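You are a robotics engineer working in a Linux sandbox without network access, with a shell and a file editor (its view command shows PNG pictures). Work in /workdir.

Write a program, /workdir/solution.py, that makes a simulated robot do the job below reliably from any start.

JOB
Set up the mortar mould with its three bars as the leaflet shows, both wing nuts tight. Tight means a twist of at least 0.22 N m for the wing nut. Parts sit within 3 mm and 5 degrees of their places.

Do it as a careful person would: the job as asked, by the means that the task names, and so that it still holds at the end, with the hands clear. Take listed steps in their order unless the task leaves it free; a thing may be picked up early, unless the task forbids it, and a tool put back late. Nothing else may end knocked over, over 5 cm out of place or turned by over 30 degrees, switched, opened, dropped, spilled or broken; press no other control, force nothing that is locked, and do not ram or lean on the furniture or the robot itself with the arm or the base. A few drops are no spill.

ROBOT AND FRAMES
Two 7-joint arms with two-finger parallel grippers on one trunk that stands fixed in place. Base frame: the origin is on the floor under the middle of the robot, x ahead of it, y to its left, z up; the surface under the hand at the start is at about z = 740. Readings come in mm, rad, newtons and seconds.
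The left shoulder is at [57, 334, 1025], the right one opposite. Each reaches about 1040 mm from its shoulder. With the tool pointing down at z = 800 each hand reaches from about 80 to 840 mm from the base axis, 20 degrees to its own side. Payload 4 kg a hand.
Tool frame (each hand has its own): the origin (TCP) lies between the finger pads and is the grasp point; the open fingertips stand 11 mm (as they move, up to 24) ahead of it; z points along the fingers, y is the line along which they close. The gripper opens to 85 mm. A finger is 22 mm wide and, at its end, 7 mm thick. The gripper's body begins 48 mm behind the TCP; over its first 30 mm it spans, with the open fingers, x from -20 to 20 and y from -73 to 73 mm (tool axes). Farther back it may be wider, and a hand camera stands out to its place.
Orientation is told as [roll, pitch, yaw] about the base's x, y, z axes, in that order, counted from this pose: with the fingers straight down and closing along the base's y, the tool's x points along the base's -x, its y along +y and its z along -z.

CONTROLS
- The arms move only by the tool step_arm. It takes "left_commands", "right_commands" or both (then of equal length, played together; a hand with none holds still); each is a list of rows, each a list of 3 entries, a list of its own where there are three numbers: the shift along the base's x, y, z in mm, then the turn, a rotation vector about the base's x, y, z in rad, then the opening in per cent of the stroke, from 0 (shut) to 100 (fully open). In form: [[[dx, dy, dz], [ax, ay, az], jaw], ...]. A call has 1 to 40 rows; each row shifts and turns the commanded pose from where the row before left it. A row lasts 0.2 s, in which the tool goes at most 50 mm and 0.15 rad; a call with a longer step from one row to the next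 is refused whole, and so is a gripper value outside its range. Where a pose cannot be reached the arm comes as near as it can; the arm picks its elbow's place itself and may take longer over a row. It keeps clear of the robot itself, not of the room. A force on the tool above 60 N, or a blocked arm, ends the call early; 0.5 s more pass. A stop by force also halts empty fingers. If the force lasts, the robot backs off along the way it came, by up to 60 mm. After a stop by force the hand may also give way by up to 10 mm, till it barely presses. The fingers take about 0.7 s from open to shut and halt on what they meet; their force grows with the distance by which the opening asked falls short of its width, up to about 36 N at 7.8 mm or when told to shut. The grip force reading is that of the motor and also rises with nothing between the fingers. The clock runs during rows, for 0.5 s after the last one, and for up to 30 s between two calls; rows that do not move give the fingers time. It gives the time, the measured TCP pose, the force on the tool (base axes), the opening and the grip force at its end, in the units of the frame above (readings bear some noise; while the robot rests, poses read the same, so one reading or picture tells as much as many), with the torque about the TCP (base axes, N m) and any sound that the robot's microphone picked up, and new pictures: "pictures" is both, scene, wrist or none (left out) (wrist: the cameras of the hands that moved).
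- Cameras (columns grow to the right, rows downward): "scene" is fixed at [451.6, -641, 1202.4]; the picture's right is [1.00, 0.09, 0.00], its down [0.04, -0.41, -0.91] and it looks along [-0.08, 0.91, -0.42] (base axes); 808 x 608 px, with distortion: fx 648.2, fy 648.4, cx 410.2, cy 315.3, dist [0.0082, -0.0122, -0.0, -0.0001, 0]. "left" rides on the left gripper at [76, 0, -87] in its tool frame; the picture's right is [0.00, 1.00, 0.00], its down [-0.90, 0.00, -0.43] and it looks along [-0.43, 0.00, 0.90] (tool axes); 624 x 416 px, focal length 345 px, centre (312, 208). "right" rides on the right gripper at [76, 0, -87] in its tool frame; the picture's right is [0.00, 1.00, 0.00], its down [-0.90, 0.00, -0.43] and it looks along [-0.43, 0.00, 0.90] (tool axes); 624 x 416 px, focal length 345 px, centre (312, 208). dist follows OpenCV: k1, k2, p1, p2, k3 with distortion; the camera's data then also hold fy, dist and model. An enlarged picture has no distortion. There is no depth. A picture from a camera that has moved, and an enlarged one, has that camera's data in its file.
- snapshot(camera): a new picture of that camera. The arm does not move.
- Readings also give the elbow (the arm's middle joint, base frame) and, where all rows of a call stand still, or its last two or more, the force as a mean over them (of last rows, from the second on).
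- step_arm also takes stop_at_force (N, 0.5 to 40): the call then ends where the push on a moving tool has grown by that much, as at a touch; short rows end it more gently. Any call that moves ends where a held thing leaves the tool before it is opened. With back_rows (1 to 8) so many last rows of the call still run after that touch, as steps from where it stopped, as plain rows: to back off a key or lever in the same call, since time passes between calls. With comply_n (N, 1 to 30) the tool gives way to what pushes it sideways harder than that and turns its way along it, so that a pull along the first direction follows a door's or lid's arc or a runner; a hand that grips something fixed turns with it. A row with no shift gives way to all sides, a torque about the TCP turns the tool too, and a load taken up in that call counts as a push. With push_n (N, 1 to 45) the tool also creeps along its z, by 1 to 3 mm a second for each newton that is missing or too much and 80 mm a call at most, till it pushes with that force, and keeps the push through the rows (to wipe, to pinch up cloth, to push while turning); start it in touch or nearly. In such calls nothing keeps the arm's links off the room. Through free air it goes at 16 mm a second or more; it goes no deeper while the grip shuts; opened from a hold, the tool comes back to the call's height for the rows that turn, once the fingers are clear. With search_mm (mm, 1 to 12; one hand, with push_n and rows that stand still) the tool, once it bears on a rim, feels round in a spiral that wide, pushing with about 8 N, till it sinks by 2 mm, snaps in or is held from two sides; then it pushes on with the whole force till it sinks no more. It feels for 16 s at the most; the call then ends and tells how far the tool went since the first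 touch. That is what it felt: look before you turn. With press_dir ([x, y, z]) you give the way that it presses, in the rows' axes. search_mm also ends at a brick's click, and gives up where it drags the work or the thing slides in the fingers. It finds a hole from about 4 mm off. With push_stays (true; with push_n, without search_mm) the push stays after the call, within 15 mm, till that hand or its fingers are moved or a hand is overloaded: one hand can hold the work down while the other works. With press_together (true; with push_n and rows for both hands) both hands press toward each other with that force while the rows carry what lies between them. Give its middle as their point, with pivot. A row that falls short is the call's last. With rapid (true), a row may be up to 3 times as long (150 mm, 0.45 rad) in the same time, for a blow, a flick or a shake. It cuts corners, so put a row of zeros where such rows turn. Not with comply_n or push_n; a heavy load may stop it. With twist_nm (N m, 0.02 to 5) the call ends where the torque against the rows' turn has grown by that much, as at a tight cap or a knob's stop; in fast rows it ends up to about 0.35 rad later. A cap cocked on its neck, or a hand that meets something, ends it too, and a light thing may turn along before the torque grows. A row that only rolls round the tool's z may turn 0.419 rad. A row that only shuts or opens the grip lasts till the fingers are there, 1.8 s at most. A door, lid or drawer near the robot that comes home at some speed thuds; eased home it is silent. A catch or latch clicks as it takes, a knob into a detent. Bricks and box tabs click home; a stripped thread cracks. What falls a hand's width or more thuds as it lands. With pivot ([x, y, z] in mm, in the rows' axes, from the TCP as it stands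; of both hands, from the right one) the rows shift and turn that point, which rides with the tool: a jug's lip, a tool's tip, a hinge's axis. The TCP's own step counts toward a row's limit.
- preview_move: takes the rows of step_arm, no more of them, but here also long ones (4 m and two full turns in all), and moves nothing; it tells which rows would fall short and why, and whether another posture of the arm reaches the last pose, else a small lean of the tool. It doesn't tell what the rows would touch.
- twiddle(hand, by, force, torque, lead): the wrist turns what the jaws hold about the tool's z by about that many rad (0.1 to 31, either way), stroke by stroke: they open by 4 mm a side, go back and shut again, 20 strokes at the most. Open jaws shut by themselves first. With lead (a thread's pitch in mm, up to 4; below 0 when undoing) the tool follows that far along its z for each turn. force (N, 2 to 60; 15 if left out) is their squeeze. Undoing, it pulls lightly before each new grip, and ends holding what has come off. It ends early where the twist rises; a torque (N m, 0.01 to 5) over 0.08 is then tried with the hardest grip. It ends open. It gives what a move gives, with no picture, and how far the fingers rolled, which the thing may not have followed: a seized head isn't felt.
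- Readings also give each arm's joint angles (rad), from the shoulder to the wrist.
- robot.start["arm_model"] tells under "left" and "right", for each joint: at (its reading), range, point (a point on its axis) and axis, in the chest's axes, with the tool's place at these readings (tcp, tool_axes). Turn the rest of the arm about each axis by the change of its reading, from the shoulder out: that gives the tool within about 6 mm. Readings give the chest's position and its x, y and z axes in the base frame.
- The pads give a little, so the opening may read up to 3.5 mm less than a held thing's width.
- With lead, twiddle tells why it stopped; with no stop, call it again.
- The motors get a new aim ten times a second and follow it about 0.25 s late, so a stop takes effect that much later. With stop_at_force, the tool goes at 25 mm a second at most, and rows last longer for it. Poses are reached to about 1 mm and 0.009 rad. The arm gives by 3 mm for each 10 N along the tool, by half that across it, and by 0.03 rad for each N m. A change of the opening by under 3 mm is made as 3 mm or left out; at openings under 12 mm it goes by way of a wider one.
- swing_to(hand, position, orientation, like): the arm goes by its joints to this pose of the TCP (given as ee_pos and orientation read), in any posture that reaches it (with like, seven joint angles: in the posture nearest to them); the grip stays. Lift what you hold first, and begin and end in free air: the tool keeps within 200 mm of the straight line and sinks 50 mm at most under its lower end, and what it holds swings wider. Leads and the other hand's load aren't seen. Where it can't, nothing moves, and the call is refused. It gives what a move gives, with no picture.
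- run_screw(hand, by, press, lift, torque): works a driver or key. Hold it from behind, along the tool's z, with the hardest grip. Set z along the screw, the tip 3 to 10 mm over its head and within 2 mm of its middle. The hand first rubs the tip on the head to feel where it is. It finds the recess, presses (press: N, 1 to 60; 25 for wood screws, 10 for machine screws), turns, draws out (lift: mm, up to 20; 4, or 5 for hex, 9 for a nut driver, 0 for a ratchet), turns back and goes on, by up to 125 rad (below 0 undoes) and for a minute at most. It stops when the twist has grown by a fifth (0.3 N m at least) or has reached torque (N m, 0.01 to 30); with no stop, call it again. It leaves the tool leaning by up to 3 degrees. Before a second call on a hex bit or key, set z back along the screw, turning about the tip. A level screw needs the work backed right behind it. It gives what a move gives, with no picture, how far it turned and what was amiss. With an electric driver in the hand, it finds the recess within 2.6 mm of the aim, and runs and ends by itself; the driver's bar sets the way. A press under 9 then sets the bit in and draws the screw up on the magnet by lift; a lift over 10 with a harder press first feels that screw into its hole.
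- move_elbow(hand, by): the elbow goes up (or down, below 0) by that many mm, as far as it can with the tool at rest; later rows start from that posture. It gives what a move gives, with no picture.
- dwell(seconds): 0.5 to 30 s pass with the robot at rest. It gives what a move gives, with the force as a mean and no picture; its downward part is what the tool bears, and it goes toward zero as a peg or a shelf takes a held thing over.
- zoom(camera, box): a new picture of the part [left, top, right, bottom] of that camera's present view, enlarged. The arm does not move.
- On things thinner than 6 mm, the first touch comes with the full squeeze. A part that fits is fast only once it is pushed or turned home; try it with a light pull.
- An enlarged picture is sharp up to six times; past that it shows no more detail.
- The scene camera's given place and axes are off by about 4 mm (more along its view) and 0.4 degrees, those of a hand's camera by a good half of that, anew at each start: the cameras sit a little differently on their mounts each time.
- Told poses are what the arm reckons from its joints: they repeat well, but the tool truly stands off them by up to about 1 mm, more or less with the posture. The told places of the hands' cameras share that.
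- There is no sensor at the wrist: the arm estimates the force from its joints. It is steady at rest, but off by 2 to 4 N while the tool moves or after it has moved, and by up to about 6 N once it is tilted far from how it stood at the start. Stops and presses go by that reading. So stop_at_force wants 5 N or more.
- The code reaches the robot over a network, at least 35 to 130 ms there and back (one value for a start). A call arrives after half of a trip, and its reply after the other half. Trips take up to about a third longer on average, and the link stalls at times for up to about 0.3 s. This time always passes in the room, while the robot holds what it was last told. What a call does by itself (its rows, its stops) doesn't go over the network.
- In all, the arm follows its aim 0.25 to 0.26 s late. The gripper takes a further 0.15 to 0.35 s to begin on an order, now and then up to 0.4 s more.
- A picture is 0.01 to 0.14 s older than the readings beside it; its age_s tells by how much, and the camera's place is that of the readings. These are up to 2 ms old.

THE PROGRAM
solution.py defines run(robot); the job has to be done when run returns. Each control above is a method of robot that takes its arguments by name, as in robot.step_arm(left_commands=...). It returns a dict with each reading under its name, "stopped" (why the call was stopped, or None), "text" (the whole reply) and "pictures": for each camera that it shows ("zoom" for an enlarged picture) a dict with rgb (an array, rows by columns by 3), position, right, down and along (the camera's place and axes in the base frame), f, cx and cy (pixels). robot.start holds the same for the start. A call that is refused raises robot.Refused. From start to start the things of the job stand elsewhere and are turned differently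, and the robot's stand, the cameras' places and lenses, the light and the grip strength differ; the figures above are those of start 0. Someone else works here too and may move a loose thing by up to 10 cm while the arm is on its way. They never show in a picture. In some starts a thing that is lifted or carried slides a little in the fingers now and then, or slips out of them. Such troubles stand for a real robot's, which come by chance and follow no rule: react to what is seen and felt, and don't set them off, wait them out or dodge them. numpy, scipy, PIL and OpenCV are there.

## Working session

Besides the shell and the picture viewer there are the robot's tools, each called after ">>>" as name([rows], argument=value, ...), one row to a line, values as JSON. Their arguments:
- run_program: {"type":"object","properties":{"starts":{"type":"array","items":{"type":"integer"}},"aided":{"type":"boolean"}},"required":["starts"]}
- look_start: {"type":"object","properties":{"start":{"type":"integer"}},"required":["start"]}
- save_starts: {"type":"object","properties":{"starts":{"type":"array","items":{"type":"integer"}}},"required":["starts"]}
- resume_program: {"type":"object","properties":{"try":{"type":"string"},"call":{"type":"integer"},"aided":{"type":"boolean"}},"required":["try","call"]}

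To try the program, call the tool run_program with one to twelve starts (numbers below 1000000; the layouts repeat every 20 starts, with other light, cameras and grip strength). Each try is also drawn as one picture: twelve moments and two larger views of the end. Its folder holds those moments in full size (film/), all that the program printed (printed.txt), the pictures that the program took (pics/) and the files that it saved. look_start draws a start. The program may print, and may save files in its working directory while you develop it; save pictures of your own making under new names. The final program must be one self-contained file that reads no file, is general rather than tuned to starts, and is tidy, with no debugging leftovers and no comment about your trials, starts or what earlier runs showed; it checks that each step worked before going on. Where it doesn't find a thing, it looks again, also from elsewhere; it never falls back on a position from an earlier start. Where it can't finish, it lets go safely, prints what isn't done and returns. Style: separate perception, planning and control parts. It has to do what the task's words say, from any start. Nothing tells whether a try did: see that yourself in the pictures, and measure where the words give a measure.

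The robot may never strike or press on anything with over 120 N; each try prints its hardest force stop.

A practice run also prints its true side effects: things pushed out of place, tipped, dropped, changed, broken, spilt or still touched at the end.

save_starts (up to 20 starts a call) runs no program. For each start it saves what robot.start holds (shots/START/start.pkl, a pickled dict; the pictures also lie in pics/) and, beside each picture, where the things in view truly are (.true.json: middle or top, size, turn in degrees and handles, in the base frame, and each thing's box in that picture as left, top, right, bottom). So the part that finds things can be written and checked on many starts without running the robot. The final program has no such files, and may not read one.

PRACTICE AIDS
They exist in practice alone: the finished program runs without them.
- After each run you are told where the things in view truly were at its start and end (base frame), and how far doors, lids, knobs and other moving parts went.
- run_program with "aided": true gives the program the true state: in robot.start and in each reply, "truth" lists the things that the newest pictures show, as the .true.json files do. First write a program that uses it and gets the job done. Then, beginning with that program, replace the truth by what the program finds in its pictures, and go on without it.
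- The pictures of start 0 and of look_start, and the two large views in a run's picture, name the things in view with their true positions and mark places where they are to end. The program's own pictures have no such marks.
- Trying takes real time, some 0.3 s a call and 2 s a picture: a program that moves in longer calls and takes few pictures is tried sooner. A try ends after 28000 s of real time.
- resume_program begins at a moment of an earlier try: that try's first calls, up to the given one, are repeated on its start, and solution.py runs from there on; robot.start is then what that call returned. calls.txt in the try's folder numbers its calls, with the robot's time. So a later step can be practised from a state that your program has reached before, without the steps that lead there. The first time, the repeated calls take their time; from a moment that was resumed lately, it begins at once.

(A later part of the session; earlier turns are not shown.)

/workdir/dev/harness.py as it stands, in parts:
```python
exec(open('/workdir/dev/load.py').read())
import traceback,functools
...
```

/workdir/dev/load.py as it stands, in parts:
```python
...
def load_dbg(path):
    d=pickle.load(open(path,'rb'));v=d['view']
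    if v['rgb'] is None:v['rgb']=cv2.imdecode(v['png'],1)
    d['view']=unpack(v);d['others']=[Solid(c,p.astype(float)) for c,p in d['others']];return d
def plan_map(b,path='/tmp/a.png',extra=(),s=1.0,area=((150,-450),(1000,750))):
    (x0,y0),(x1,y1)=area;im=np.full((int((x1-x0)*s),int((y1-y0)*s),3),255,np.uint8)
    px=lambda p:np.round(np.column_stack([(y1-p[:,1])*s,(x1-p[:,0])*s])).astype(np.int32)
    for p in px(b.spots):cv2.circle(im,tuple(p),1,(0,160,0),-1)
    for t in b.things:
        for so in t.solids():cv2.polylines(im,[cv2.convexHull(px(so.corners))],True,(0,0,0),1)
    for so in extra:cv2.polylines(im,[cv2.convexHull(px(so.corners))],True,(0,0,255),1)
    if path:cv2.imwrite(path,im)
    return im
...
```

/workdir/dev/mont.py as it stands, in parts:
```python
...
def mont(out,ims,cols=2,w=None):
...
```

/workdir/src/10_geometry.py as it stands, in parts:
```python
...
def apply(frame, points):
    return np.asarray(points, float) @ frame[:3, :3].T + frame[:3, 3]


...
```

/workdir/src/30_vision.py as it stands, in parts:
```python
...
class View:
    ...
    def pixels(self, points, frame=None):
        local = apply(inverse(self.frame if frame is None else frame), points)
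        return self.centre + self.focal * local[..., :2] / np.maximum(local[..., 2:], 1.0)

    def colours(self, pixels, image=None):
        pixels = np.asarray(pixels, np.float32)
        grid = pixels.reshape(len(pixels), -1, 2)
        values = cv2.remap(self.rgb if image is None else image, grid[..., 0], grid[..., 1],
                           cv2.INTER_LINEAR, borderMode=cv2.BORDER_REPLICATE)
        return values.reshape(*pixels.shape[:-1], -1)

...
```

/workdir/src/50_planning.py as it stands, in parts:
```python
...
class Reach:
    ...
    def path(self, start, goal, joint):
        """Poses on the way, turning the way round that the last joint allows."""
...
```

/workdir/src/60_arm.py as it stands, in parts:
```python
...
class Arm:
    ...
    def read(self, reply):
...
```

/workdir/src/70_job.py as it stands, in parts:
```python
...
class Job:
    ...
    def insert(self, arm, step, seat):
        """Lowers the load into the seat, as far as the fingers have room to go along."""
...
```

>>> run_program(starts=[12,14,15,16,18,19], aided=true)

```text
start 12: the program ran to its end; ended at 2451 s after 802 calls; force stops 0; side effects: none; picture: runs/027_start12/film.png
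truly, at the start (base frame, mm): mould base middle [473.0, 189.0, 788.0], turned -101.0 degrees; grooved wall middle [429.0, 547.0, 760.0], turned 69.0 degrees; grooved wall middle [595.0, 246.0, 760.0], turned 77.0 degrees; brass divider middle [379.0, -34.0, 766.0], turned -92.0 degrees; brass divider middle [377.0, -78.0, 766.0], turned -92.0 degrees; brass divider middle [376.0, -122.0, 766.0], turned -92.0 degrees; brass divider middle [375.0, -166.0, 766.0], turned -92.0 degrees; red hopper frame middle [565.0, 533.0, 748.0], turned 112.0 degrees; blue bar guide middle [344.0, 167.0, 746.0], turned -85.0 degrees; black collared bar middle [622.0, -54.0, 788.0], turned -76.0 degrees; yellow collared bar middle [635.0, -108.0, 788.0], turned -76.0 degrees; black collared bar middle [610.0, -1.0, 788.0], turned -76.0 degrees; wing nut middle [469.0, -118.0, 748.0], turned 90.0 degrees; wing nut middle [490.0, -232.0, 748.0], turned 176.0 degrees; divider holder middle [377.0, -100.0, 749.0], turned -92.0 degrees; bar holder middle [622.0, -54.0, 756.0], turned -76.0 degrees
truly, at the end (base frame, mm): mould base middle [473.0, 189.0, 788.0], turned -101.0 degrees; grooved wall middle [438.0, 294.0, 757.0], turned -125.0 degrees; grooved wall middle [449.0, 209.0, 758.0], turned -122.0 degrees; brass divider middle [379.0, -34.0, 766.0], turned -92.0 degrees; brass divider middle [377.0, -78.0, 766.0], turned -92.0 degrees; brass divider middle [376.0, -122.0, 766.0], turned -92.0 degrees; brass divider middle [375.0, -166.0, 766.0], turned -92.0 degrees; red hopper frame middle [565.0, 533.0, 748.0], turned 112.0 degrees; blue bar guide middle [344.0, 167.0, 746.0], turned -85.0 degrees; black collared bar middle [622.0, -54.0, 788.0], turned -76.0 degrees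; yellow collared bar middle [635.0, -108.0, 788.0], turned -76.0 degrees; black collared bar middle [610.0, -1.0, 788.0], turned -76.0 degrees; wing nut middle [469.0, -118.0, 748.0], turned 90.0 degrees; wing nut middle [490.0, -232.0, 748.0], turned 176.0 degrees
Setback with a wall on its pins: the left arm stopped: the wall slipped out.
Setback with a wall on its pins: the left arm stopped: the wall slipped out.
Setback with a wall on its pins: the wall is not where it was.
Setback with a wall on its pins: the wall is not to be seen.
Setback with a wall on its pins: the wall is not where it was.
Setback with a wall on its pins: the wall is not where it was.
Setback with a wall on its pins: the wall is not where it was.
Setback with a wall on its pins: the wall is not where it was.
Setback with a wall on its pins: the wall is not where it was.
Setback with a wall on its pins: the wall is not where it was.
Not done: a wall on its pins; a wall on its pins; a divider in its grooves; a divider in its grooves; a divider in its grooves; a divider in its grooves; the hopper frame; the bar guide; a wing nut on its stud; a wing nut on its stud; both wing nuts tight; the black bar in its hole; the yellow bar in its hole; the black bar in its hole

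start 14: the program ran to its end; ended at 583 s after 198 calls; force stops 0; side effects: none; picture: runs/027_start14/film.png
truly, at the start (base frame, mm): mould base middle [504.0, 8.0, 788.0], turned 3.0 degrees; grooved wall middle [462.0, 276.0, 760.0], turned -102.0 degrees; grooved wall middle [534.0, 314.0, 760.0], turned 96.0 degrees; brass divider middle [442.0, -149.0, 766.0], turned -79.0 degrees; brass divider middle [451.0, -193.0, 766.0], turned -79.0 degrees; brass divider middle [459.0, -236.0, 766.0], turned -79.0 degrees; brass divider middle [467.0, -279.0, 766.0], turned -79.0 degrees; red hopper frame middle [661.0, 284.0, 748.0], turned -93.0 degrees; blue bar guide middle [361.0, 388.0, 746.0], turned -97.0 degrees; black collared bar middle [636.0, -156.0, 788.0], turned -76.0 degrees; yellow collared bar middle [649.0, -210.0, 788.0], turned -76.0 degrees; black collared bar middle [623.0, -103.0, 788.0], turned -76.0 degrees; wing nut middle [348.0, -161.0, 748.0], turned -110.0 degrees; wing nut middle [654.0, -346.0, 748.0], turned -80.0 degrees; divider holder middle [455.0, -214.0, 749.0], turned -79.0 degrees; bar holder middle [636.0, -156.0, 756.0], turned -76.0 degrees
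truly, at the end (base frame, mm): mould base middle [504.0, 8.0, 788.0], turned 3.0 degrees; grooved wall middle [505.0, -18.0, 772.0], turned 3.0 degrees; grooved wall middle [503.0, 34.0, 772.0], turned -177.0 degrees; brass divider middle [446.0, -112.0, 760.0], turned -100.0 degrees; brass divider middle [451.0, -193.0, 766.0], turned -79.0 degrees; brass divider middle [459.0, -236.0, 766.0], turned -79.0 degrees; brass divider middle [467.0, -279.0, 766.0], turned -79.0 degrees; red hopper frame middle [661.0, 284.0, 748.0], turned -93.0 degrees; black collared bar middle [636.0, -156.0, 788.0], turned -76.0 degrees; yellow collared bar middle [649.0, -210.0, 788.0], turned -76.0 degrees; black collared bar middle [623.0, -103.0, 788.0], turned -76.0 degrees; wing nut middle [348.0, -161.0, 748.0], turned -110.0 degrees; wing nut middle [654.0, -346.0, 748.0], turned -80.0 degrees; divider holder middle [455.0, -214.0, 749.0], turned -79.0 degrees
Setback with a divider in its grooves: the left arm stopped: the divider slipped out.
Setback with a divider in its grooves: the divider is not where it was.
Setback with a divider in its grooves: the divider is not where it was.
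Setback with a divider in its grooves: the divider is not where it was.
Setback with a divider in its grooves: the divider is not where it was.
Setback with a divider in its grooves: the divider is not where it was.
Setback with a divider in its grooves: the divider is not where it was.
Setback with a divider in its grooves: the divider is not where it was.
Setback with a divider in its grooves: the divider is not where it was.
Setback with a divider in its grooves: the divider is not where it was.
Not done: a divider in its grooves; a divider in its grooves; a divider in its grooves; a divider in its grooves; the hopper frame; the bar guide; a wing nut on its stud; a wing nut on its stud; both wing nuts tight; the black bar in its hole; the yellow bar in its hole; the black bar in its hole

start 15: the program ran to its end; ended at 2407 s after 794 calls; force stops 0; side effects: none; picture: runs/027_start15/film.png
truly, at the start (base frame, mm): mould base middle [557.0, 211.0, 788.0], turned 103.0 degrees; grooved wall middle [382.0, 541.0, 760.0], turned 111.0 degrees; grooved wall middle [459.0, 415.0, 760.0], turned 179.0 degrees; brass divider middle [469.0, -50.0, 766.0], turned -73.0 degrees; brass divider middle [482.0, -92.0, 766.0], turned -73.0 degrees; brass divider middle [495.0, -134.0, 766.0], turned -73.0 degrees; brass divider middle [508.0, -176.0, 766.0], turned -73.0 degrees; red hopper frame middle [585.0, 555.0, 748.0], turned -143.0 degrees; blue bar guide middle [381.0, 122.0, 746.0], turned -86.0 degrees; black collared bar middle [622.0, -27.0, 788.0], turned -91.0 degrees; yellow collared bar middle [621.0, -82.0, 788.0], turned -91.0 degrees; black collared bar middle [624.0, 28.0, 788.0], turned -91.0 degrees; wing nut middle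 [354.0, -211.0, 748.0], turned 106.0 degrees; wing nut middle [595.0, -246.0, 748.0], turned -114.0 degrees; divider holder middle [488.0, -113.0, 749.0], turned -73.0 degrees; steel thumb nut middle [615.0, -455.0, 747.0], turned -90.0 degrees
truly, at the end (base frame, mm): mould base middle [557.0, 211.0, 788.0], turned 103.0 degrees; grooved wall middle [559.0, 203.0, 758.0], turned -76.0 degrees; grooved wall middle [491.0, 318.0, 772.0], turned -136.0 degrees; brass divider middle [469.0, -50.0, 766.0], turned -73.0 degrees; brass divider middle [482.0, -92.0, 766.0], turned -73.0 degrees; brass divider middle [495.0, -134.0, 766.0], turned -73.0 degrees; brass divider middle [508.0, -176.0, 766.0], turned -73.0 degrees; red hopper frame middle [585.0, 555.0, 748.0], turned -143.0 degrees; blue bar guide middle [381.0, 122.0, 746.0], turned -86.0 degrees; black collared bar middle [622.0, -27.0, 788.0], turned -91.0 degrees; yellow collared bar middle [621.0, -82.0, 788.0], turned -91.0 degrees; black collared bar middle [624.0, 28.0, 788.0], turned -91.0 degrees; wing nut middle [354.0, -211.0, 748.0], turned 106.0 degrees; wing nut middle [595.0, -246.0, 748.0], turned -114.0 degrees
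Setback with a wall on its pins: the left arm stopped: the wall slipped out.
Setback with a wall on its pins: the left arm stopped: the wall slipped out.
Setback with a wall on its pins: the wall is not to be seen.
Setback with a wall on its pins: the wall is not where it was.
Setback with a wall on its pins: the wall is not to be seen.
Setback with a wall on its pins: the wall is not where it was.
Setback with a wall on its pins: the wall is not to be seen.
Setback with a wall on its pins: the wall is not where it was.
Setback with a wall on its pins: the wall is not where it was.
Setback with a wall on its pins: the wall is not where it was.
Not done: a wall on its pins; a wall on its pins; a divider in its grooves; a divider in its grooves; a divider in its grooves; a divider in its grooves; the hopper frame; the bar guide; a wing nut on its stud; a wing nut on its stud; both wing nuts tight; the black bar in its hole; the yellow bar in its hole; the black bar in its hole

start 16: the program ran to its end; ended at 2338 s after 791 calls; force stops 0; side effects: none; picture: runs/027_start16/film.png
truly, at the start (base frame, mm): mould base middle [476.0, 211.0, 788.0], turned -90.0 degrees; grooved wall middle [558.0, 278.0, 760.0], turned 85.0 degrees; grooved wall middle [542.0, 548.0, 760.0], turned -47.0 degrees; brass divider middle [332.0, 18.0, 766.0], turned -96.0 degrees; brass divider middle [327.0, -26.0, 766.0], turned -96.0 degrees; brass divider middle [322.0, -70.0, 766.0], turned -96.0 degrees; brass divider middle [317.0, -113.0, 766.0], turned -96.0 degrees; red hopper frame middle [354.0, 502.0, 748.0], turned 124.0 degrees; blue bar guide middle [359.0, 201.0, 746.0], turned -78.0 degrees; black collared bar middle [464.0, -54.0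, 788.0], turned -73.0 degrees; yellow collared bar middle [479.0, -107.0, 788.0], turned -73.0 degrees; black collared bar middle [448.0, -1.0, 788.0], turned -73.0 degrees; wing nut middle [691.0, -32.0, 748.0], turned -93.0 degrees; wing nut middle [283.0, 101.0, 748.0], turned 90.0 degrees; bar holder middle [464.0, -54.0, 756.0], turned -73.0 degrees; divider holder middle [324.0, -48.0, 749.0], turned -96.0 degrees
truly, at the end (base frame, mm): mould base middle [476.0, 211.0, 788.0], turned -90.0 degrees; grooved wall middle [450.0, 211.0, 772.0], turned -90.0 degrees; grooved wall middle [501.0, 254.0, 778.0], turned 131.0 degrees; brass divider middle [332.0, 18.0, 766.0], turned -96.0 degrees; brass divider middle [327.0, -26.0, 766.0], turned -96.0 degrees; brass divider middle [322.0, -70.0, 766.0], turned -96.0 degrees; brass divider middle [317.0, -113.0, 766.0], turned -96.0 degrees; red hopper frame middle [354.0, 502.0, 748.0], turned 124.0 degrees; blue bar guide middle [359.0, 201.0, 746.0], turned -78.0 degrees; black collared bar middle [464.0, -54.0, 788.0], turned -73.0 degrees; yellow collared bar middle [479.0, -107.0, 788.0], turned -73.0 degrees; black collared bar middle [448.0, -1.0, 788.0], turned -73.0 degrees; wing nut middle [691.0, -32.0, 748.0], turned -93.0 degrees; wing nut middle [283.0, 101.0, 748.0], turned 90.0 degrees
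Setback with a wall on its pins: the left arm stopped: the wall slipped out.
Setback with a wall on its pins: the wall is not to be seen.
Setback with a wall on its pins: the wall is not to be seen.
Setback with a wall on its pins: the wall is not to be seen.
Setback with a wall on its pins: the wall is not to be seen.
Setback with a wall on its pins: the wall is not to be seen.
Setback with a wall on its pins: the wall is not to be seen.
Setback with a wall on its pins: the wall is not to be seen.
Setback with a wall on its pins: the wall is not to be seen.
Setback with a wall on its pins: the wall is not to be seen.
Not done: a wall on its pins; a divider in its grooves; a divider in its grooves; a divider in its grooves; a divider in its grooves; the hopper frame; the bar guide; a wing nut on its stud; a wing nut on its stud; both wing nuts tight; the black bar in its hole; the yellow bar in its hole; the black bar in its hole

start 18: the program ran to its end; ended at 2300 s after 772 calls; force stops 0; side effects: none; picture: runs/027_start18/film.png
truly, at the start (base frame, mm): mould base middle [506.0, 173.0, 788.0], turned 102.0 degrees; grooved wall middle [436.0, 501.0, 760.0], turned -119.0 degrees; grooved wall middle [527.0, 459.0, 760.0], turned -98.0 degrees; brass divider middle [529.0, -40.0, 766.0], turned -95.0 degrees; brass divider middle [525.0, -84.0, 766.0], turned -95.0 degrees; brass divider middle [521.0, -128.0, 766.0], turned -95.0 degrees; brass divider middle [517.0, -171.0, 766.0], turned -95.0 degrees; red hopper frame middle [671.0, 530.0, 748.0], turned 82.0 degrees; blue bar guide middle [371.0, 155.0, 746.0], turned 91.0 degrees; black collared bar middle [619.0, -108.0, 788.0], turned -92.0 degrees; yellow collared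 bar middle [618.0, -163.0, 788.0], turned -92.0 degrees; black collared bar middle [621.0, -53.0, 788.0], turned -92.0 degrees; wing nut middle [677.0, 87.0, 748.0], turned -26.0 degrees; wing nut middle [420.0, -14.0, 748.0], turned 174.0 degrees; divider holder middle [523.0, -106.0, 749.0], turned -95.0 degrees; bar holder middle [619.0, -108.0, 756.0], turned -92.0 degrees
truly, at the end (base frame, mm): mould base middle [506.0, 173.0, 788.0], turned 102.0 degrees; grooved wall middle [436.0, 501.0, 760.0], turned -119.0 degrees; grooved wall middle [538.0, 232.0, 758.0], turned -94.0 degrees; brass divider middle [529.0, -40.0, 766.0], turned -95.0 degrees; brass divider middle [525.0, -84.0, 766.0], turned -95.0 degrees; brass divider middle [521.0, -128.0, 766.0], turned -95.0 degrees; brass divider middle [517.0, -171.0, 766.0], turned -95.0 degrees; red hopper frame middle [671.0, 530.0, 748.0], turned 82.0 degrees; blue bar guide middle [371.0, 155.0, 746.0], turned 91.0 degrees; black collared bar middle [619.0, -108.0, 788.0], turned -92.0 degrees; yellow collared bar middle [618.0, -163.0, 788.0], turned -92.0 degrees; black collared bar middle [621.0, -53.0, 788.0], turned -92.0 degrees; wing nut middle [677.0, 87.0, 748.0], turned -26.0 degrees; wing nut middle [420.0, -14.0, 748.0], turned 174.0 degrees
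Setback with a wall on its pins: the left arm stopped: the wall slipped out.
Setback with a wall on its pins: the wall is not to be seen.
Setback with a wall on its pins: the wall is not to be seen.
Setback with a wall on its pins: the wall is not to be seen.
Setback with a wall on its pins: the wall is not to be seen.
Setback with a wall on its pins: the wall is not to be seen.
Setback with a wall on its pins: the wall is not to be seen.
Setback with a wall on its pins: the wall is not to be seen.
Setback with a wall on its pins: the wall is not to be seen.
Setback with a wall on its pins: the wall is not to be seen.
Not done: a wall on its pins; a wall on its pins; a divider in its grooves; a divider in its grooves; a divider in its grooves; a divider in its grooves; the hopper frame; the bar guide; a wing nut on its stud; a wing nut on its stud; both wing nuts tight; the black bar in its hole; the yellow bar in its hole; the black bar in its hole

start 19: the program ran to its end; ended at 2025 s after 688 calls; force stops 0; side effects: none; picture: runs/027_start19/film.png
truly, at the start (base frame, mm): mould base middle [504.0, 95.0, 788.0], turned 78.0 degrees; grooved wall middle [423.0, 358.0, 760.0], turned -68.0 degrees; grooved wall middle [322.0, 286.0, 760.0], turned 77.0 degrees; brass divider middle [360.0, -87.0, 766.0], turned -88.0 degrees; brass divider middle [361.0, -131.0, 766.0], turned -88.0 degrees; brass divider middle [363.0, -175.0, 766.0], turned -88.0 degrees; brass divider middle [365.0, -219.0, 766.0], turned -88.0 degrees; red hopper frame middle [647.0, 430.0, 748.0], turned 38.0 degrees; blue bar guide middle [381.0, 79.0, 746.0], turned -91.0 degrees; black collared bar middle [509.0, -221.0, 788.0], turned -107.0 degrees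; yellow collared bar middle [493.0, -274.0, 788.0], turned -107.0 degrees; black collared bar middle [525.0, -168.0, 788.0], turned -107.0 degrees; wing nut middle [607.0, -243.0, 748.0], turned -116.0 degrees; wing nut middle [418.0, -302.0, 748.0], turned -105.0 degrees; bar holder middle [509.0, -221.0, 756.0], turned -107.0 degrees; divider holder middle [362.0, -153.0, 749.0], turned -88.0 degrees
truly, at the end (base frame, mm): mould base middle [504.0, 95.0, 788.0], turned 78.0 degrees; grooved wall middle [478.0, 101.0, 772.0], turned -102.0 degrees; grooved wall middle [540.0, 272.0, 834.0], turned 60.0 degrees; brass divider middle [360.0, -87.0, 766.0], turned -88.0 degrees; brass divider middle [361.0, -131.0, 766.0], turned -88.0 degrees; brass divider middle [363.0, -175.0, 766.0], turned -88.0 degrees; brass divider middle [365.0, -219.0, 766.0], turned -88.0 degrees; red hopper frame middle [649.0, 430.0, 748.0], turned 40.0 degrees; blue bar guide middle [381.0, 79.0, 746.0], turned -91.0 degrees; black collared bar middle [509.0, -221.0, 788.0], turned -107.0 degrees; yellow collared bar middle [493.0, -274.0, 788.0], turned -107.0 degrees; black collared bar middle [525.0, -168.0, 788.0], turned -107.0 degrees; wing nut middle [607.0, -243.0, 748.0], turned -116.0 degrees; wing nut middle [418.0, -302.0, 748.0], turned -105.0 degrees; steel thumb nut middle [615.0, -555.0, 747.0], turned -90.0 degrees; bar holder middle [509.0, -221.0, 756.0], turned -107.0 degrees
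Setback with a wall on its pins: the right arm stopped: the wall slipped out.
<string>:13: UserWarning: Gimbal lock detected. Setting third angle to zero since it is not possible to uniquely determine all angles.
Setback with a wall on its pins: the wall is not where it was.
Setback with a wall on its pins: the wall is not where it was.
Setback with a wall on its pins: the wall cannot be gripped where it lies.
Setback with a wall on its pins: the wall is not where it was.
Setback with a wall on its pins: the wall is not where it was.
Setback with a wall on its pins: the wall is not where it was.
Setback with a wall on its pins: the wall is not where it was.
Setback with a wall on its pins: the wall is not where it was.
Setback with a wall on its pins: the wall is not where it was.
Not done: a wall on its pins; a divider in its grooves; a divider in its grooves; a divider in its grooves; a divider in its grooves; the hopper frame; the bar guide; a wing nut on its stud; a wing nut on its stud; both wing nuts tight; the black bar in its hole; the yellow bar in its hole; the black bar in its hole
```

```bash
cd /workdir; for s in 12 14 15 16 18 19; do echo "--- $s"; W=170 ./lg runs/027_start$s | grep -v 'follow_load\|follow_mould\|revised\|above_seat' | awk '/DROP/{f=1} f' | head -22; done 2>&1 | cut -c1-170 | head -150
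```

```text
--- 12
131 405s DROP wall at row 39
132 414s PRINT Setback with a wall on its pins: the left arm stopped: the wall slipped out.
145 443s revise6 edge 680.00 3 views; lost ['wall']
145 443s accept | rejected wall 0.27 wall 0.23 wall 0.11
167 497s revise7 edge 680.00 10 views; lost ['wall']
167 497s accept | rejected wall 0.30 wall 0.23 wall 0.16
194 577s revise8 edge 680.00 10 views; lost ['wall', 'wall']
194 577s accept | rejected wall 0.31 wall 0.15 wall 0.14
217 658s revise9 edge 680.00 10 views; lost ['wall', 'wall']
217 658s accept wall 0.28 [243.8 -279.6 746.1 | -90.0 0.0 -89.9]; wall 0.26 [243.8 180.4 746.0 | -90.0 -0.0 -90.1] | rejected wall 0.28 wall 0.27 wall 0.27
217 658s plan 0.0s none wall/wall
217 658s plan 0.2s none wall/wall
217 658s plan 0.6s wall right 2.19 grip[-8.8 -19.8 20.0 | 90.0 0.0 140.0] 12
217 658s plan 0.4s wall right 1.87 grip[-15.9 0.0 27.4 | 180.0 -45.0 0.0] 31
217 658s plan 0.2s wall right 0.16 grip[0.0 0.0 39.5 | 180.0 0.0 180.0] 0
220 676s #10 follow wall sup 0.20 n162 [-0.2 0.2 -1.5 -0. -0.1 0.1]
220 676s #11 follow wall sup 0.17 n268 [-2.9 1.2 -1.1 -0. -6.2 0.2]
220 676s PRINT Setback with a wall on its pins: the wall is not where it was.
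229 698s revise10 edge 680.00 3 views; lost ['wall']
229 698s accept | rejected wall 0.13 wall 0.12 wall 0.12
252 759s revise11 edge 680.00 10 views; lost ['wall']
252 759s accept | rejected wall 0.30 wall 0.24 wall 0.17
--- 14
74 197s DROP divider at row 6
75 199s PRINT Setback with a divider in its grooves: the left arm stopped: the divider slipped out.
87 228s revise2 edge 575.00 3 views; lost ['divider']
87 228s accept divider 0.58 [445.2 -112.0 739.9 | -0.0 0.0 80.2] | rejected divider 0.27 divider 0.26 divider 0.25
87 228s plan 0.2s divider left 0.00 grip[0.0 0.0 51.5 | 180.0 0.0 -90.0] 0
91 243s #30 follow divider sup 0.93 n58 [ 0.3 -0.8 -0.9 -0.1 0. 10.6]
91 243s PRINT Setback with a divider in its grooves: the divider is not where it was.
100 270s revise3 edge 575.00 3 views; lost ['divider']
100 270s accept divider 0.62 [445.0 -111.4 740.1 | -0.0 0.0 80.2] | rejected divider 0.26 divider 0.26 divider 0.25
100 270s plan 0.2s divider left 0.00 grip[0.0 0.0 51.5 | 180.0 0.0 -90.0] 0
104 285s #31 follow divider sup 0.90 n58 [ 0.5 -1.5 -1.3 0. 0. 2.9]
104 285s PRINT Setback with a divider in its grooves: the divider is not where it was.
113 311s revise4 edge 575.00 3 views; lost ['divider']
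113 311s accept divider 0.59 [445.7 -111.9 740.0 | -0.0 0.0 79.5] | rejected divider 0.34 divider 0.26 divider 0.26
113 311s plan 0.2s divider left 0.00 grip[0.0 0.0 51.5 | 180.0 0.0 -90.0] 0
117 326s #32 follow divider sup 0.91 n58 [ 0.7 -1.1 -1.1 -0. 0. 12.5]
117 326s PRINT Setback with a divider in its grooves: the divider is not where it was.
126 352s revise5 edge 575.00 3 views; lost ['divider']
126 352s accept divider 0.63 [445.2 -111.8 740.1 | -0.0 0.0 80.4] | rejected divider 0.28 divider 0.27 divider 0.26
126 352s plan 0.2s divider left 0.00 grip[0.0 0.0 51.5 | 180.0 0.0 -90.0] 0
130 367s #33 follow divider sup 0.62 n58 [-0.2 -1.6 -0.9 0.1 -0. -4.1]
130 367s PRINT Setback with a divider in its grooves: the divider is not where it was.
--- 15
35 122s DROP wall at row 8
36 125s ~ ['heard: thud']
36 125s PRINT Setback with a wall on its pins: the left arm stopped: the wall slipped out.
49 153s revise2 edge 685.00 3 views; lost ['wall']
49 153s accept | rejected wall 0.17 wall 0.10 wall 0.09
71 205s revise3 edge 685.00 10 views; lost ['wall']
71 205s accept | rejected wall 0.30 wall 0.16 wall 0.14
96 281s revise4 edge 685.00 10 views; lost ['wall']
96 281s accept | rejected wall 0.32 wall 0.19 wall 0.13
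119 361s revise5 edge 685.00 10 views; lost ['wall']
119 361s accept wall 0.26 [242.3 180.5 746.1 | -90.0 -0.0 -90.0] | rejected wall 0.31 wall 0.25 wall 0.24
119 361s plan 0.2s wall left 0.42 grip[0.0 0.0 39.5 | 180.0 0.0 180.0] 0
123 379s #6 follow wall sup 0.90 n264 [ 0.5 -0.1 0.3 0. 0.2 0.5]
123 379s #7 follow wall sup 0.81 n269 [-0.4 0.1 0.3 0.1 -0.1 0.2]
125 382s #8 follow wall sup 0.88 n245 [-0.3 -0. 0.1 0. 0.5 -1.2]
125 382s #9 follow wall sup 0.76 n269 [ 0.8 0.1 0.3 0.2 -0.2 -1.5]
128 388s picked F[ 1.9 -0.3 -6.4] M[ 0.18 0.21 -0.02] op12.0 q7 1.50
128 388s DROP wall at row 43
130 398s PRINT Setback with a wall on its pins: the left arm stopped: the wall slipped out.
143 430s revise6 edge 685.00 3 views; lost ['wall']
143 430s accept | rejected wall 0.18 wall 0.16 wall 0.08
165 484s revise7 edge 685.00 10 views; lost ['wall', 'wall']
--- 16
55 161s DROP wall at row 32
56 169s PRINT Setback with a wall on its pins: the left arm stopped: the wall slipped out.
69 194s revise2 edge 735.00 3 views; lost ['wall']
69 194s accept | rejected wall 0.13 wall 0.13 wall 0.12
91 247s revise3 edge 735.00 10 views; lost ['wall']
91 247s accept | rejected wall 0.22 wall 0.20 wall 0.17
118 327s revise4 edge 735.00 10 views; lost ['wall']
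118 327s accept | rejected wall 0.19 wall 0.15 wall 0.15
141 407s revise5 edge 735.00 10 views; lost ['wall']
141 407s accept | rejected wall 0.23 wall 0.19 wall 0.17
141 407s PRINT Setback with a wall on its pins: the wall is not to be seen.
150 435s revise6 edge 735.00 3 views; lost ['wall']
150 435s accept | rejected wall 0.13 wall 0.13 wall 0.12
172 488s revise7 edge 735.00 10 views; lost ['wall']
172 488s accept | rejected wall 0.20 wall 0.20 wall 0.19
199 569s revise8 edge 735.00 10 views; lost ['wall']
199 569s accept | rejected wall 0.19 wall 0.16 wall 0.16
222 648s revise9 edge 735.00 10 views; lost ['wall']
222 648s accept | rejected wall 0.23 wall 0.17 wall 0.16
222 648s PRINT Setback with a wall on its pins: the wall is not to be seen.
231 676s revise10 edge 735.00 3 views; lost ['wall']
231 676s accept | rejected wall 0.13 wall 0.12 wall 0.12
--- 18
35 121s DROP wall at row 10
36 125s PRINT Setback with a wall on its pins: the left arm stopped: the wall slipped out.
49 158s revise2 edge 680.00 3 views; lost ['wall']
49 158s accept | rejected wall 0.13 wall 0.10 wall 0.08
71 210s revise3 edge 680.00 10 views; lost ['wall']
71 210s accept | rejected wall 0.31 wall 0.22 wall 0.19
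99 290s revise4 edge 680.00 10 views; lost ['wall']
99 290s accept | rejected wall 0.34 wall 0.33 wall 0.18
122 369s revise5 edge 680.00 10 views; lost ['wall']
122 369s accept | rejected wall 0.32 wall 0.20 wall 0.18
122 369s PRINT Setback with a wall on its pins: the wall is not to be seen.
131 399s revise6 edge 680.00 3 views; lost ['wall']
131 399s accept | rejected wall 0.13 wall 0.09 wall 0.09
153 452s revise7 edge 680.00 10 views; lost ['wall']
153 452s accept | rejected wall 0.32 wall 0.22 wall 0.19
180 531s revise8 edge 680.00 10 views; lost ['wall']
180 531s accept | rejected wall 0.32 wall 0.30 wall 0.19
203 611s revise9 edge 680.00 10 views; lost ['wall']
203 611s accept | rejected wall 0.32 wall 0.20 wall 0.19
203 611s PRINT Setback with a wall on its pins: the wall is not to be seen.
212 640s revise10 edge 680.00 3 views; lost ['wall']
212 640s accept | rejected wall 0.13 wall 0.10 wall 0.08
--- 19
55 161s DROP wall at row 8
56 164s ~ ['heard: thud']
56 164s PRINT Setback with a wall on its pins: the right arm stopped: the wall slipped out.
69 192s revise2 edge 595.00 3 views; lost ['wall']
69 192s accept wall 0.62 [409.5 164.0 746.9 | -90.0 -0.0 -98.2] | rejected wall 0.13 wall 0.12 wall 0.12
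69 192s plan 0.0s none wall
69 192s plan 0.1s none wall
69 192s plan 0.3s wall left 2.32 grip[-38.8 -19.8 20.0 | 90.0 0.0 140.0] 41
69 192s plan 0.4s wall left 2.55 grip[15.9 0.0 27.4 | 180.0 -45.0 180.0] 19
69 192s plan 0.2s wall left 0.07 grip[0.0 0.0 39.5 | 180.0 0.0 180.0] 0
73 204s #20 follow wall sup 0.96 n198 [ 0.1 0.2 -0.6 -0. -0.4 -0.7]
73 204s #21 follow wall sup 0.54 n332 [ 0.9 0. -0.6 0. 0.6 -1.4]
75 207s #22 follow wall sup 0.92 n207 [-0. 0.6 0. -0.1 0.3 -0.8]
75 207s #23 follow wall sup 0.54 n343 [ 0. -0.6 0. 0.1 -0.2 -0.8]
78 214s picked F[-1.5 2.9 -7.3] M[-0.55 -0.35 0.14] op40.0 q7 -0.37
87 232s set down wall [527.3 290.0 834.0 | -150.0 90.0 0.0]
87 232s plan 0.1s none wall
87 232s plan 0.4s wall left 2.38 grip[15.9 0.0 27.4 | 180.0 -45.0 180.0] 20
87 232s plan 0.3s wall left 0.49 grip[-2.3 0.0 41.0 | 180.0 10.0 180.0] 0
90 240s #28 follow wall sup 0.24 n171 [ 0.2 0.1 -1.4 -1. 0. -0. ]
90 240s #29 follow wall sup 0.23 n163 [ -0.8 3.1 2.6 -11.4 0. -0.2]
90 240s PRINT Setback with a wall on its pins: the wall is not where it was.
```

```bash
cd /workdir && cat > /tmp/rv.py <<'E'
exec(open('/workdir/dev/load.py').read())
ims=[]
for a in sys.argv[1:]:
    r,n=a.split(':');d=pickle.load(open(f'/workdir/runs/{r}/revise{n}.pkl','rb'))
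    for v in d['views'][:3]:
        im=v['rgb'][:,:,::-1].copy();cv2.putText(im,a,(5,20),0,.6,(0,0,255),2);ims.append(im)
mont('/tmp/a.png',ims,3)
E
python3 /tmp/rv.py 027_start12:2 027_start14:2 027_start15:2 027_start16:2
```

```text
(no output)
```

View /tmp/a.png

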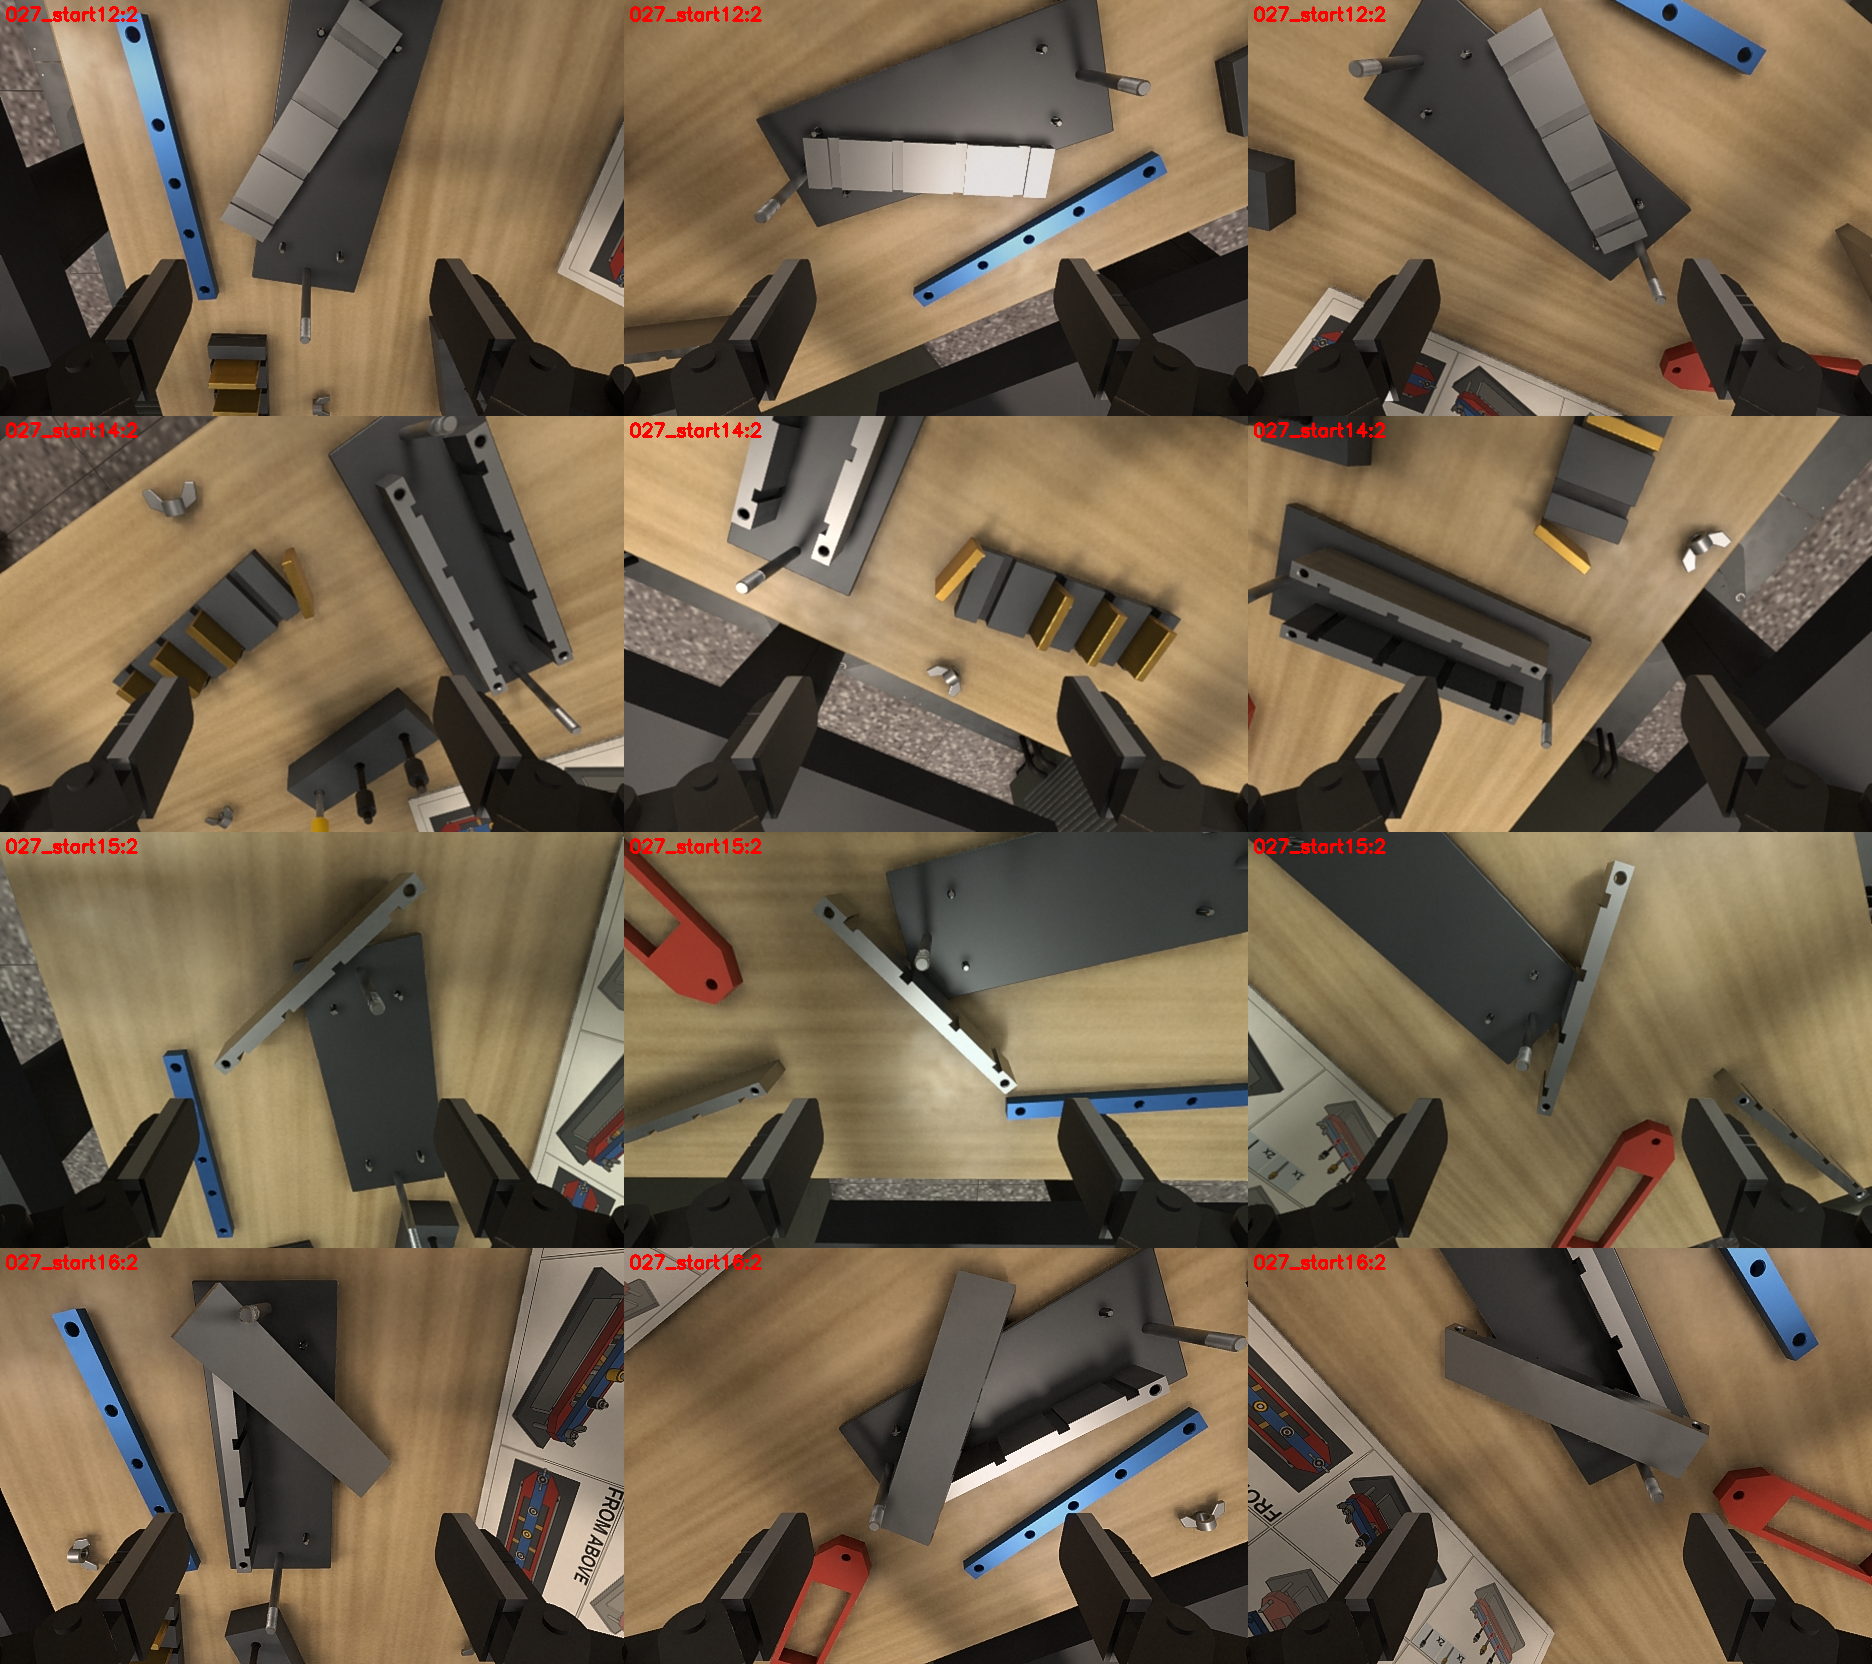

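```bash
cd /workdir && python3 - <<'E'
import cv2,sys
sys.path.insert(0,'dev');from mont import mont
mont('/tmp/a.png',['runs/027_start14/dbg/030.jpg','runs/027_start19/dbg/028.jpg','runs/027_start19/dbg/029.jpg','runs/027_start19/dbg/026.jpg'],2,780)
exec(open('/workdir/dev/load.py').read())
d=load_dbg('runs/027_start14/dbg/030.pkl');v=d['view'];p=v.pixels(apply(d['result'],DIVIDER.core));print(v.colours(p),v.colours(p,v.tints))
E
W=170 ./lg runs/027_start19 | awk '/set down/{f=1} f' | head -50; W=170 ./lg runs/027_start19 | grep -B9 'set down'
```

```text
[[253.65 254.07 185.76]
 [255.   255.   194.38]
 [254.94 254.94 254.87]
 [255.   255.   252.1 ]
 [254.93 254.37 229.85]
 [254.77 254.77 230.3 ]
 [255.   255.   255.  ]
 [255.   255.   249.38]] [[-0.19  0.03  0.58]
 [-0.19  0.06  0.6 ]
 [-0.19  0.33  0.69]
 [-0.19  0.32  0.68]
 [-0.19  0.23  0.65]
 [-0.19  0.23  0.65]
 [-0.19  0.33  0.69]
 [-0.19  0.3   0.68]]
87 232s set down wall [527.3 290.0 834.0 | -150.0 90.0 0.0]
87 232s plan 0.1s none wall
87 232s plan 0.4s wall left 2.38 grip[15.9 0.0 27.4 | 180.0 -45.0 180.0] 20
87 232s plan 0.3s wall left 0.49 grip[-2.3 0.0 41.0 | 180.0 10.0 180.0] 0
90 240s #28 follow wall sup 0.24 n171 [ 0.2 0.1 -1.4 -1. 0. -0. ]
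90 240s #29 follow wall sup 0.23 n163 [ -0.8 3.1 2.6 -11.4 0. -0.2]
90 240s PRINT Setback with a wall on its pins: the wall is not where it was.
91 241s ! step_arm None ['left hand out of reach, approached as far as the arm can: row 2 (row 2: joint 6 at its end (1 is at the shoulder); short by 26.0 mm and 0.0 rad)
99 260s revise3 edge 595.00 3 views; lost ['wall']
99 260s accept wall 0.67 [472.4 356.6 746.6 | -90.0 0.0 -117.4] | rejected wall 0.13 wall 0.10 wall 0.09
99 260s revised in 2s; lost []
99 260s plan 0.0s none wall
99 260s plan 0.1s none wall
99 260s plan 0.3s wall left 1.66 grip[-8.8 -19.8 20.0 | 90.0 0.0 140.0] 53
99 260s plan 0.4s wall left 1.71 grip[-15.9 0.0 27.4 | 180.0 -45.0 0.0] 38
99 260s plan 0.3s wall right 0.51 grip[0.0 0.0 39.5 | 180.0 0.0 180.0] 0
102 270s #30 follow wall sup 0.99 n168 [-0.6 0.2 -0.1 -0. -0.1 -0.1]
102 270s #31 follow wall sup 0.57 n272 [ 0.2 -0.3 -0.1 0. -0. 0.5]
104 273s #32 follow wall sup 0.94 n170 [ 0.6 0.2 0.1 -0. -0.2 -0.7]
104 273s #33 follow wall sup 0.50 n306 [ 0. -0.2 0.1 0. 0.2 -1.4]
107 279s picked F[-0.4 3. -8.1] M[-0.48 -0.07 -0.08] op40.0 q7 -0.48
110 289s #34 follow_load wall sup 0.86 n151 [-0.2 0.1 -0.1 -0.5 1.7 -0.6]
110 289s #35 follow_load wall sup 0.86 n151 [-0.2 0.1 -0.1 -0.5 1.7 -0.6]
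112 292s #36 follow_load wall sup 0.90 n151 [-0. -0. -0. -0.1 0.5 -0.3]
112 292s #37 follow_load wall sup 0.90 n151 [-0. -0. -0. -0.1 0.5 -0.3]
116 298s set down wall [557.3 260.0 834.0 | -150.0 90.0 0.0]
116 298s plan 0.1s none wall
116 298s plan 0.4s wall left 1.73 grip[-15.9 0.0 27.4 | 180.0 -45.0 0.0] 23
116 298s plan 0.3s wall left 0.49 grip[2.3 0.0 41.0 | 180.0 -10.0 180.0] 0
120 309s #38 follow wall sup 0.94 n169 [ 0.1 -1.3 0.4 5.9 -0.2 1.3]
120 309s #39 follow wall sup 0.77 n172 [-0.1 1.4 0.1 -4.2 0.1 1.2]
120 309s PRINT Setback with a wall on its pins: the wall is not where it was.
130 335s revise4 edge 595.00 3 views; lost ['wall']
130 335s accept | rejected wall 0.15 wall 0.13 wall 0.13
130 335s revised in 2s; lost ['wall']
152 389s revise5 edge 595.00 10 views; lost ['wall']
152 389s accept | rejected wall 0.24 wall 0.17 wall 0.13
152 389s revised in 9s; lost ['wall']
176 465s revise6 edge 595.00 10 views; lost ['wall']
176 465s accept wall 0.25 [401.2 701.1 740.0 | -0.0 -0.0 -62.9] | rejected wall 0.20 wall 0.18 wall 0.16
176 465s revised in 9s; lost []
176 465s plan 0.2s none wall
176 465s plan 0.4s none wall
176 465s plan 0.2s none wall
176 465s drag wall [401.2 701.1 740.0 | -0.0 -0.0 -62.9]
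176 465s PRINT Setback with a wall on its pins: the wall cannot be gripped where it lies.
184 502s revise7 edge 595.00 3 views; lost ['wall']
184 502s accept | rejected wall 0.17 wall 0.15 wall 0.15
184 502s revised in 2s; lost ['wall']
206 556s revise8 edge 595.00 10 views; lost ['wall']
73 204s #20 follow wall sup 0.96 n198 [ 0.1 0.2 -0.6 -0. -0.4 -0.7]
73 204s #21 follow wall sup 0.54 n332 [ 0.9 0. -0.6 0. 0.6 -1.4]
75 207s #22 follow wall sup 0.92 n207 [-0. 0.6 0. -0.1 0.3 -0.8]
75 207s #23 follow wall sup 0.54 n343 [ 0. -0.6 0. 0.1 -0.2 -0.8]
78 214s picked F[-1.5 2.9 -7.3] M[-0.55 -0.35 0.14] op40.0 q7 -0.37
81 224s #24 follow_load wall sup 0.22 n121 [ 0.3 -3.1 0.1 0.5 0.6 -36.5]
81 224s #25 follow_load wall sup 0.59 n52 [ 3.1 1.8 -0. -1.5 0.4 211.6]
83 226s #26 follow_load wall sup 0.54 n52 [ 0. 0.4 0. -0.1 0.2 3.6]
83 226s #27 follow_load wall sup 0.45 n194 [ 6.7 10.8 -0.1 -1.8 -0.2 213.8]
87 232s set down wall [527.3 290.0 834.0 | -150.0 90.0 0.0]
--
102 270s #30 follow wall sup 0.99 n168 [-0.6 0.2 -0.1 -0. -0.1 -0.1]
102 270s #31 follow wall sup 0.57 n272 [ 0.2 -0.3 -0.1 0. -0. 0.5]
104 273s #32 follow wall sup 0.94 n170 [ 0.6 0.2 0.1 -0. -0.2 -0.7]
104 273s #33 follow wall sup 0.50 n306 [ 0. -0.2 0.1 0. 0.2 -1.4]
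107 279s picked F[-0.4 3. -8.1] M[-0.48 -0.07 -0.08] op40.0 q7 -0.48
110 289s #34 follow_load wall sup 0.86 n151 [-0.2 0.1 -0.1 -0.5 1.7 -0.6]
110 289s #35 follow_load wall sup 0.86 n151 [-0.2 0.1 -0.1 -0.5 1.7 -0.6]
112 292s #36 follow_load wall sup 0.90 n151 [-0. -0. -0. -0.1 0.5 -0.3]
112 292s #37 follow_load wall sup 0.90 n151 [-0. -0. -0. -0.1 0.5 -0.3]
116 298s set down wall [557.3 260.0 834.0 | -150.0 90.0 0.0]
```

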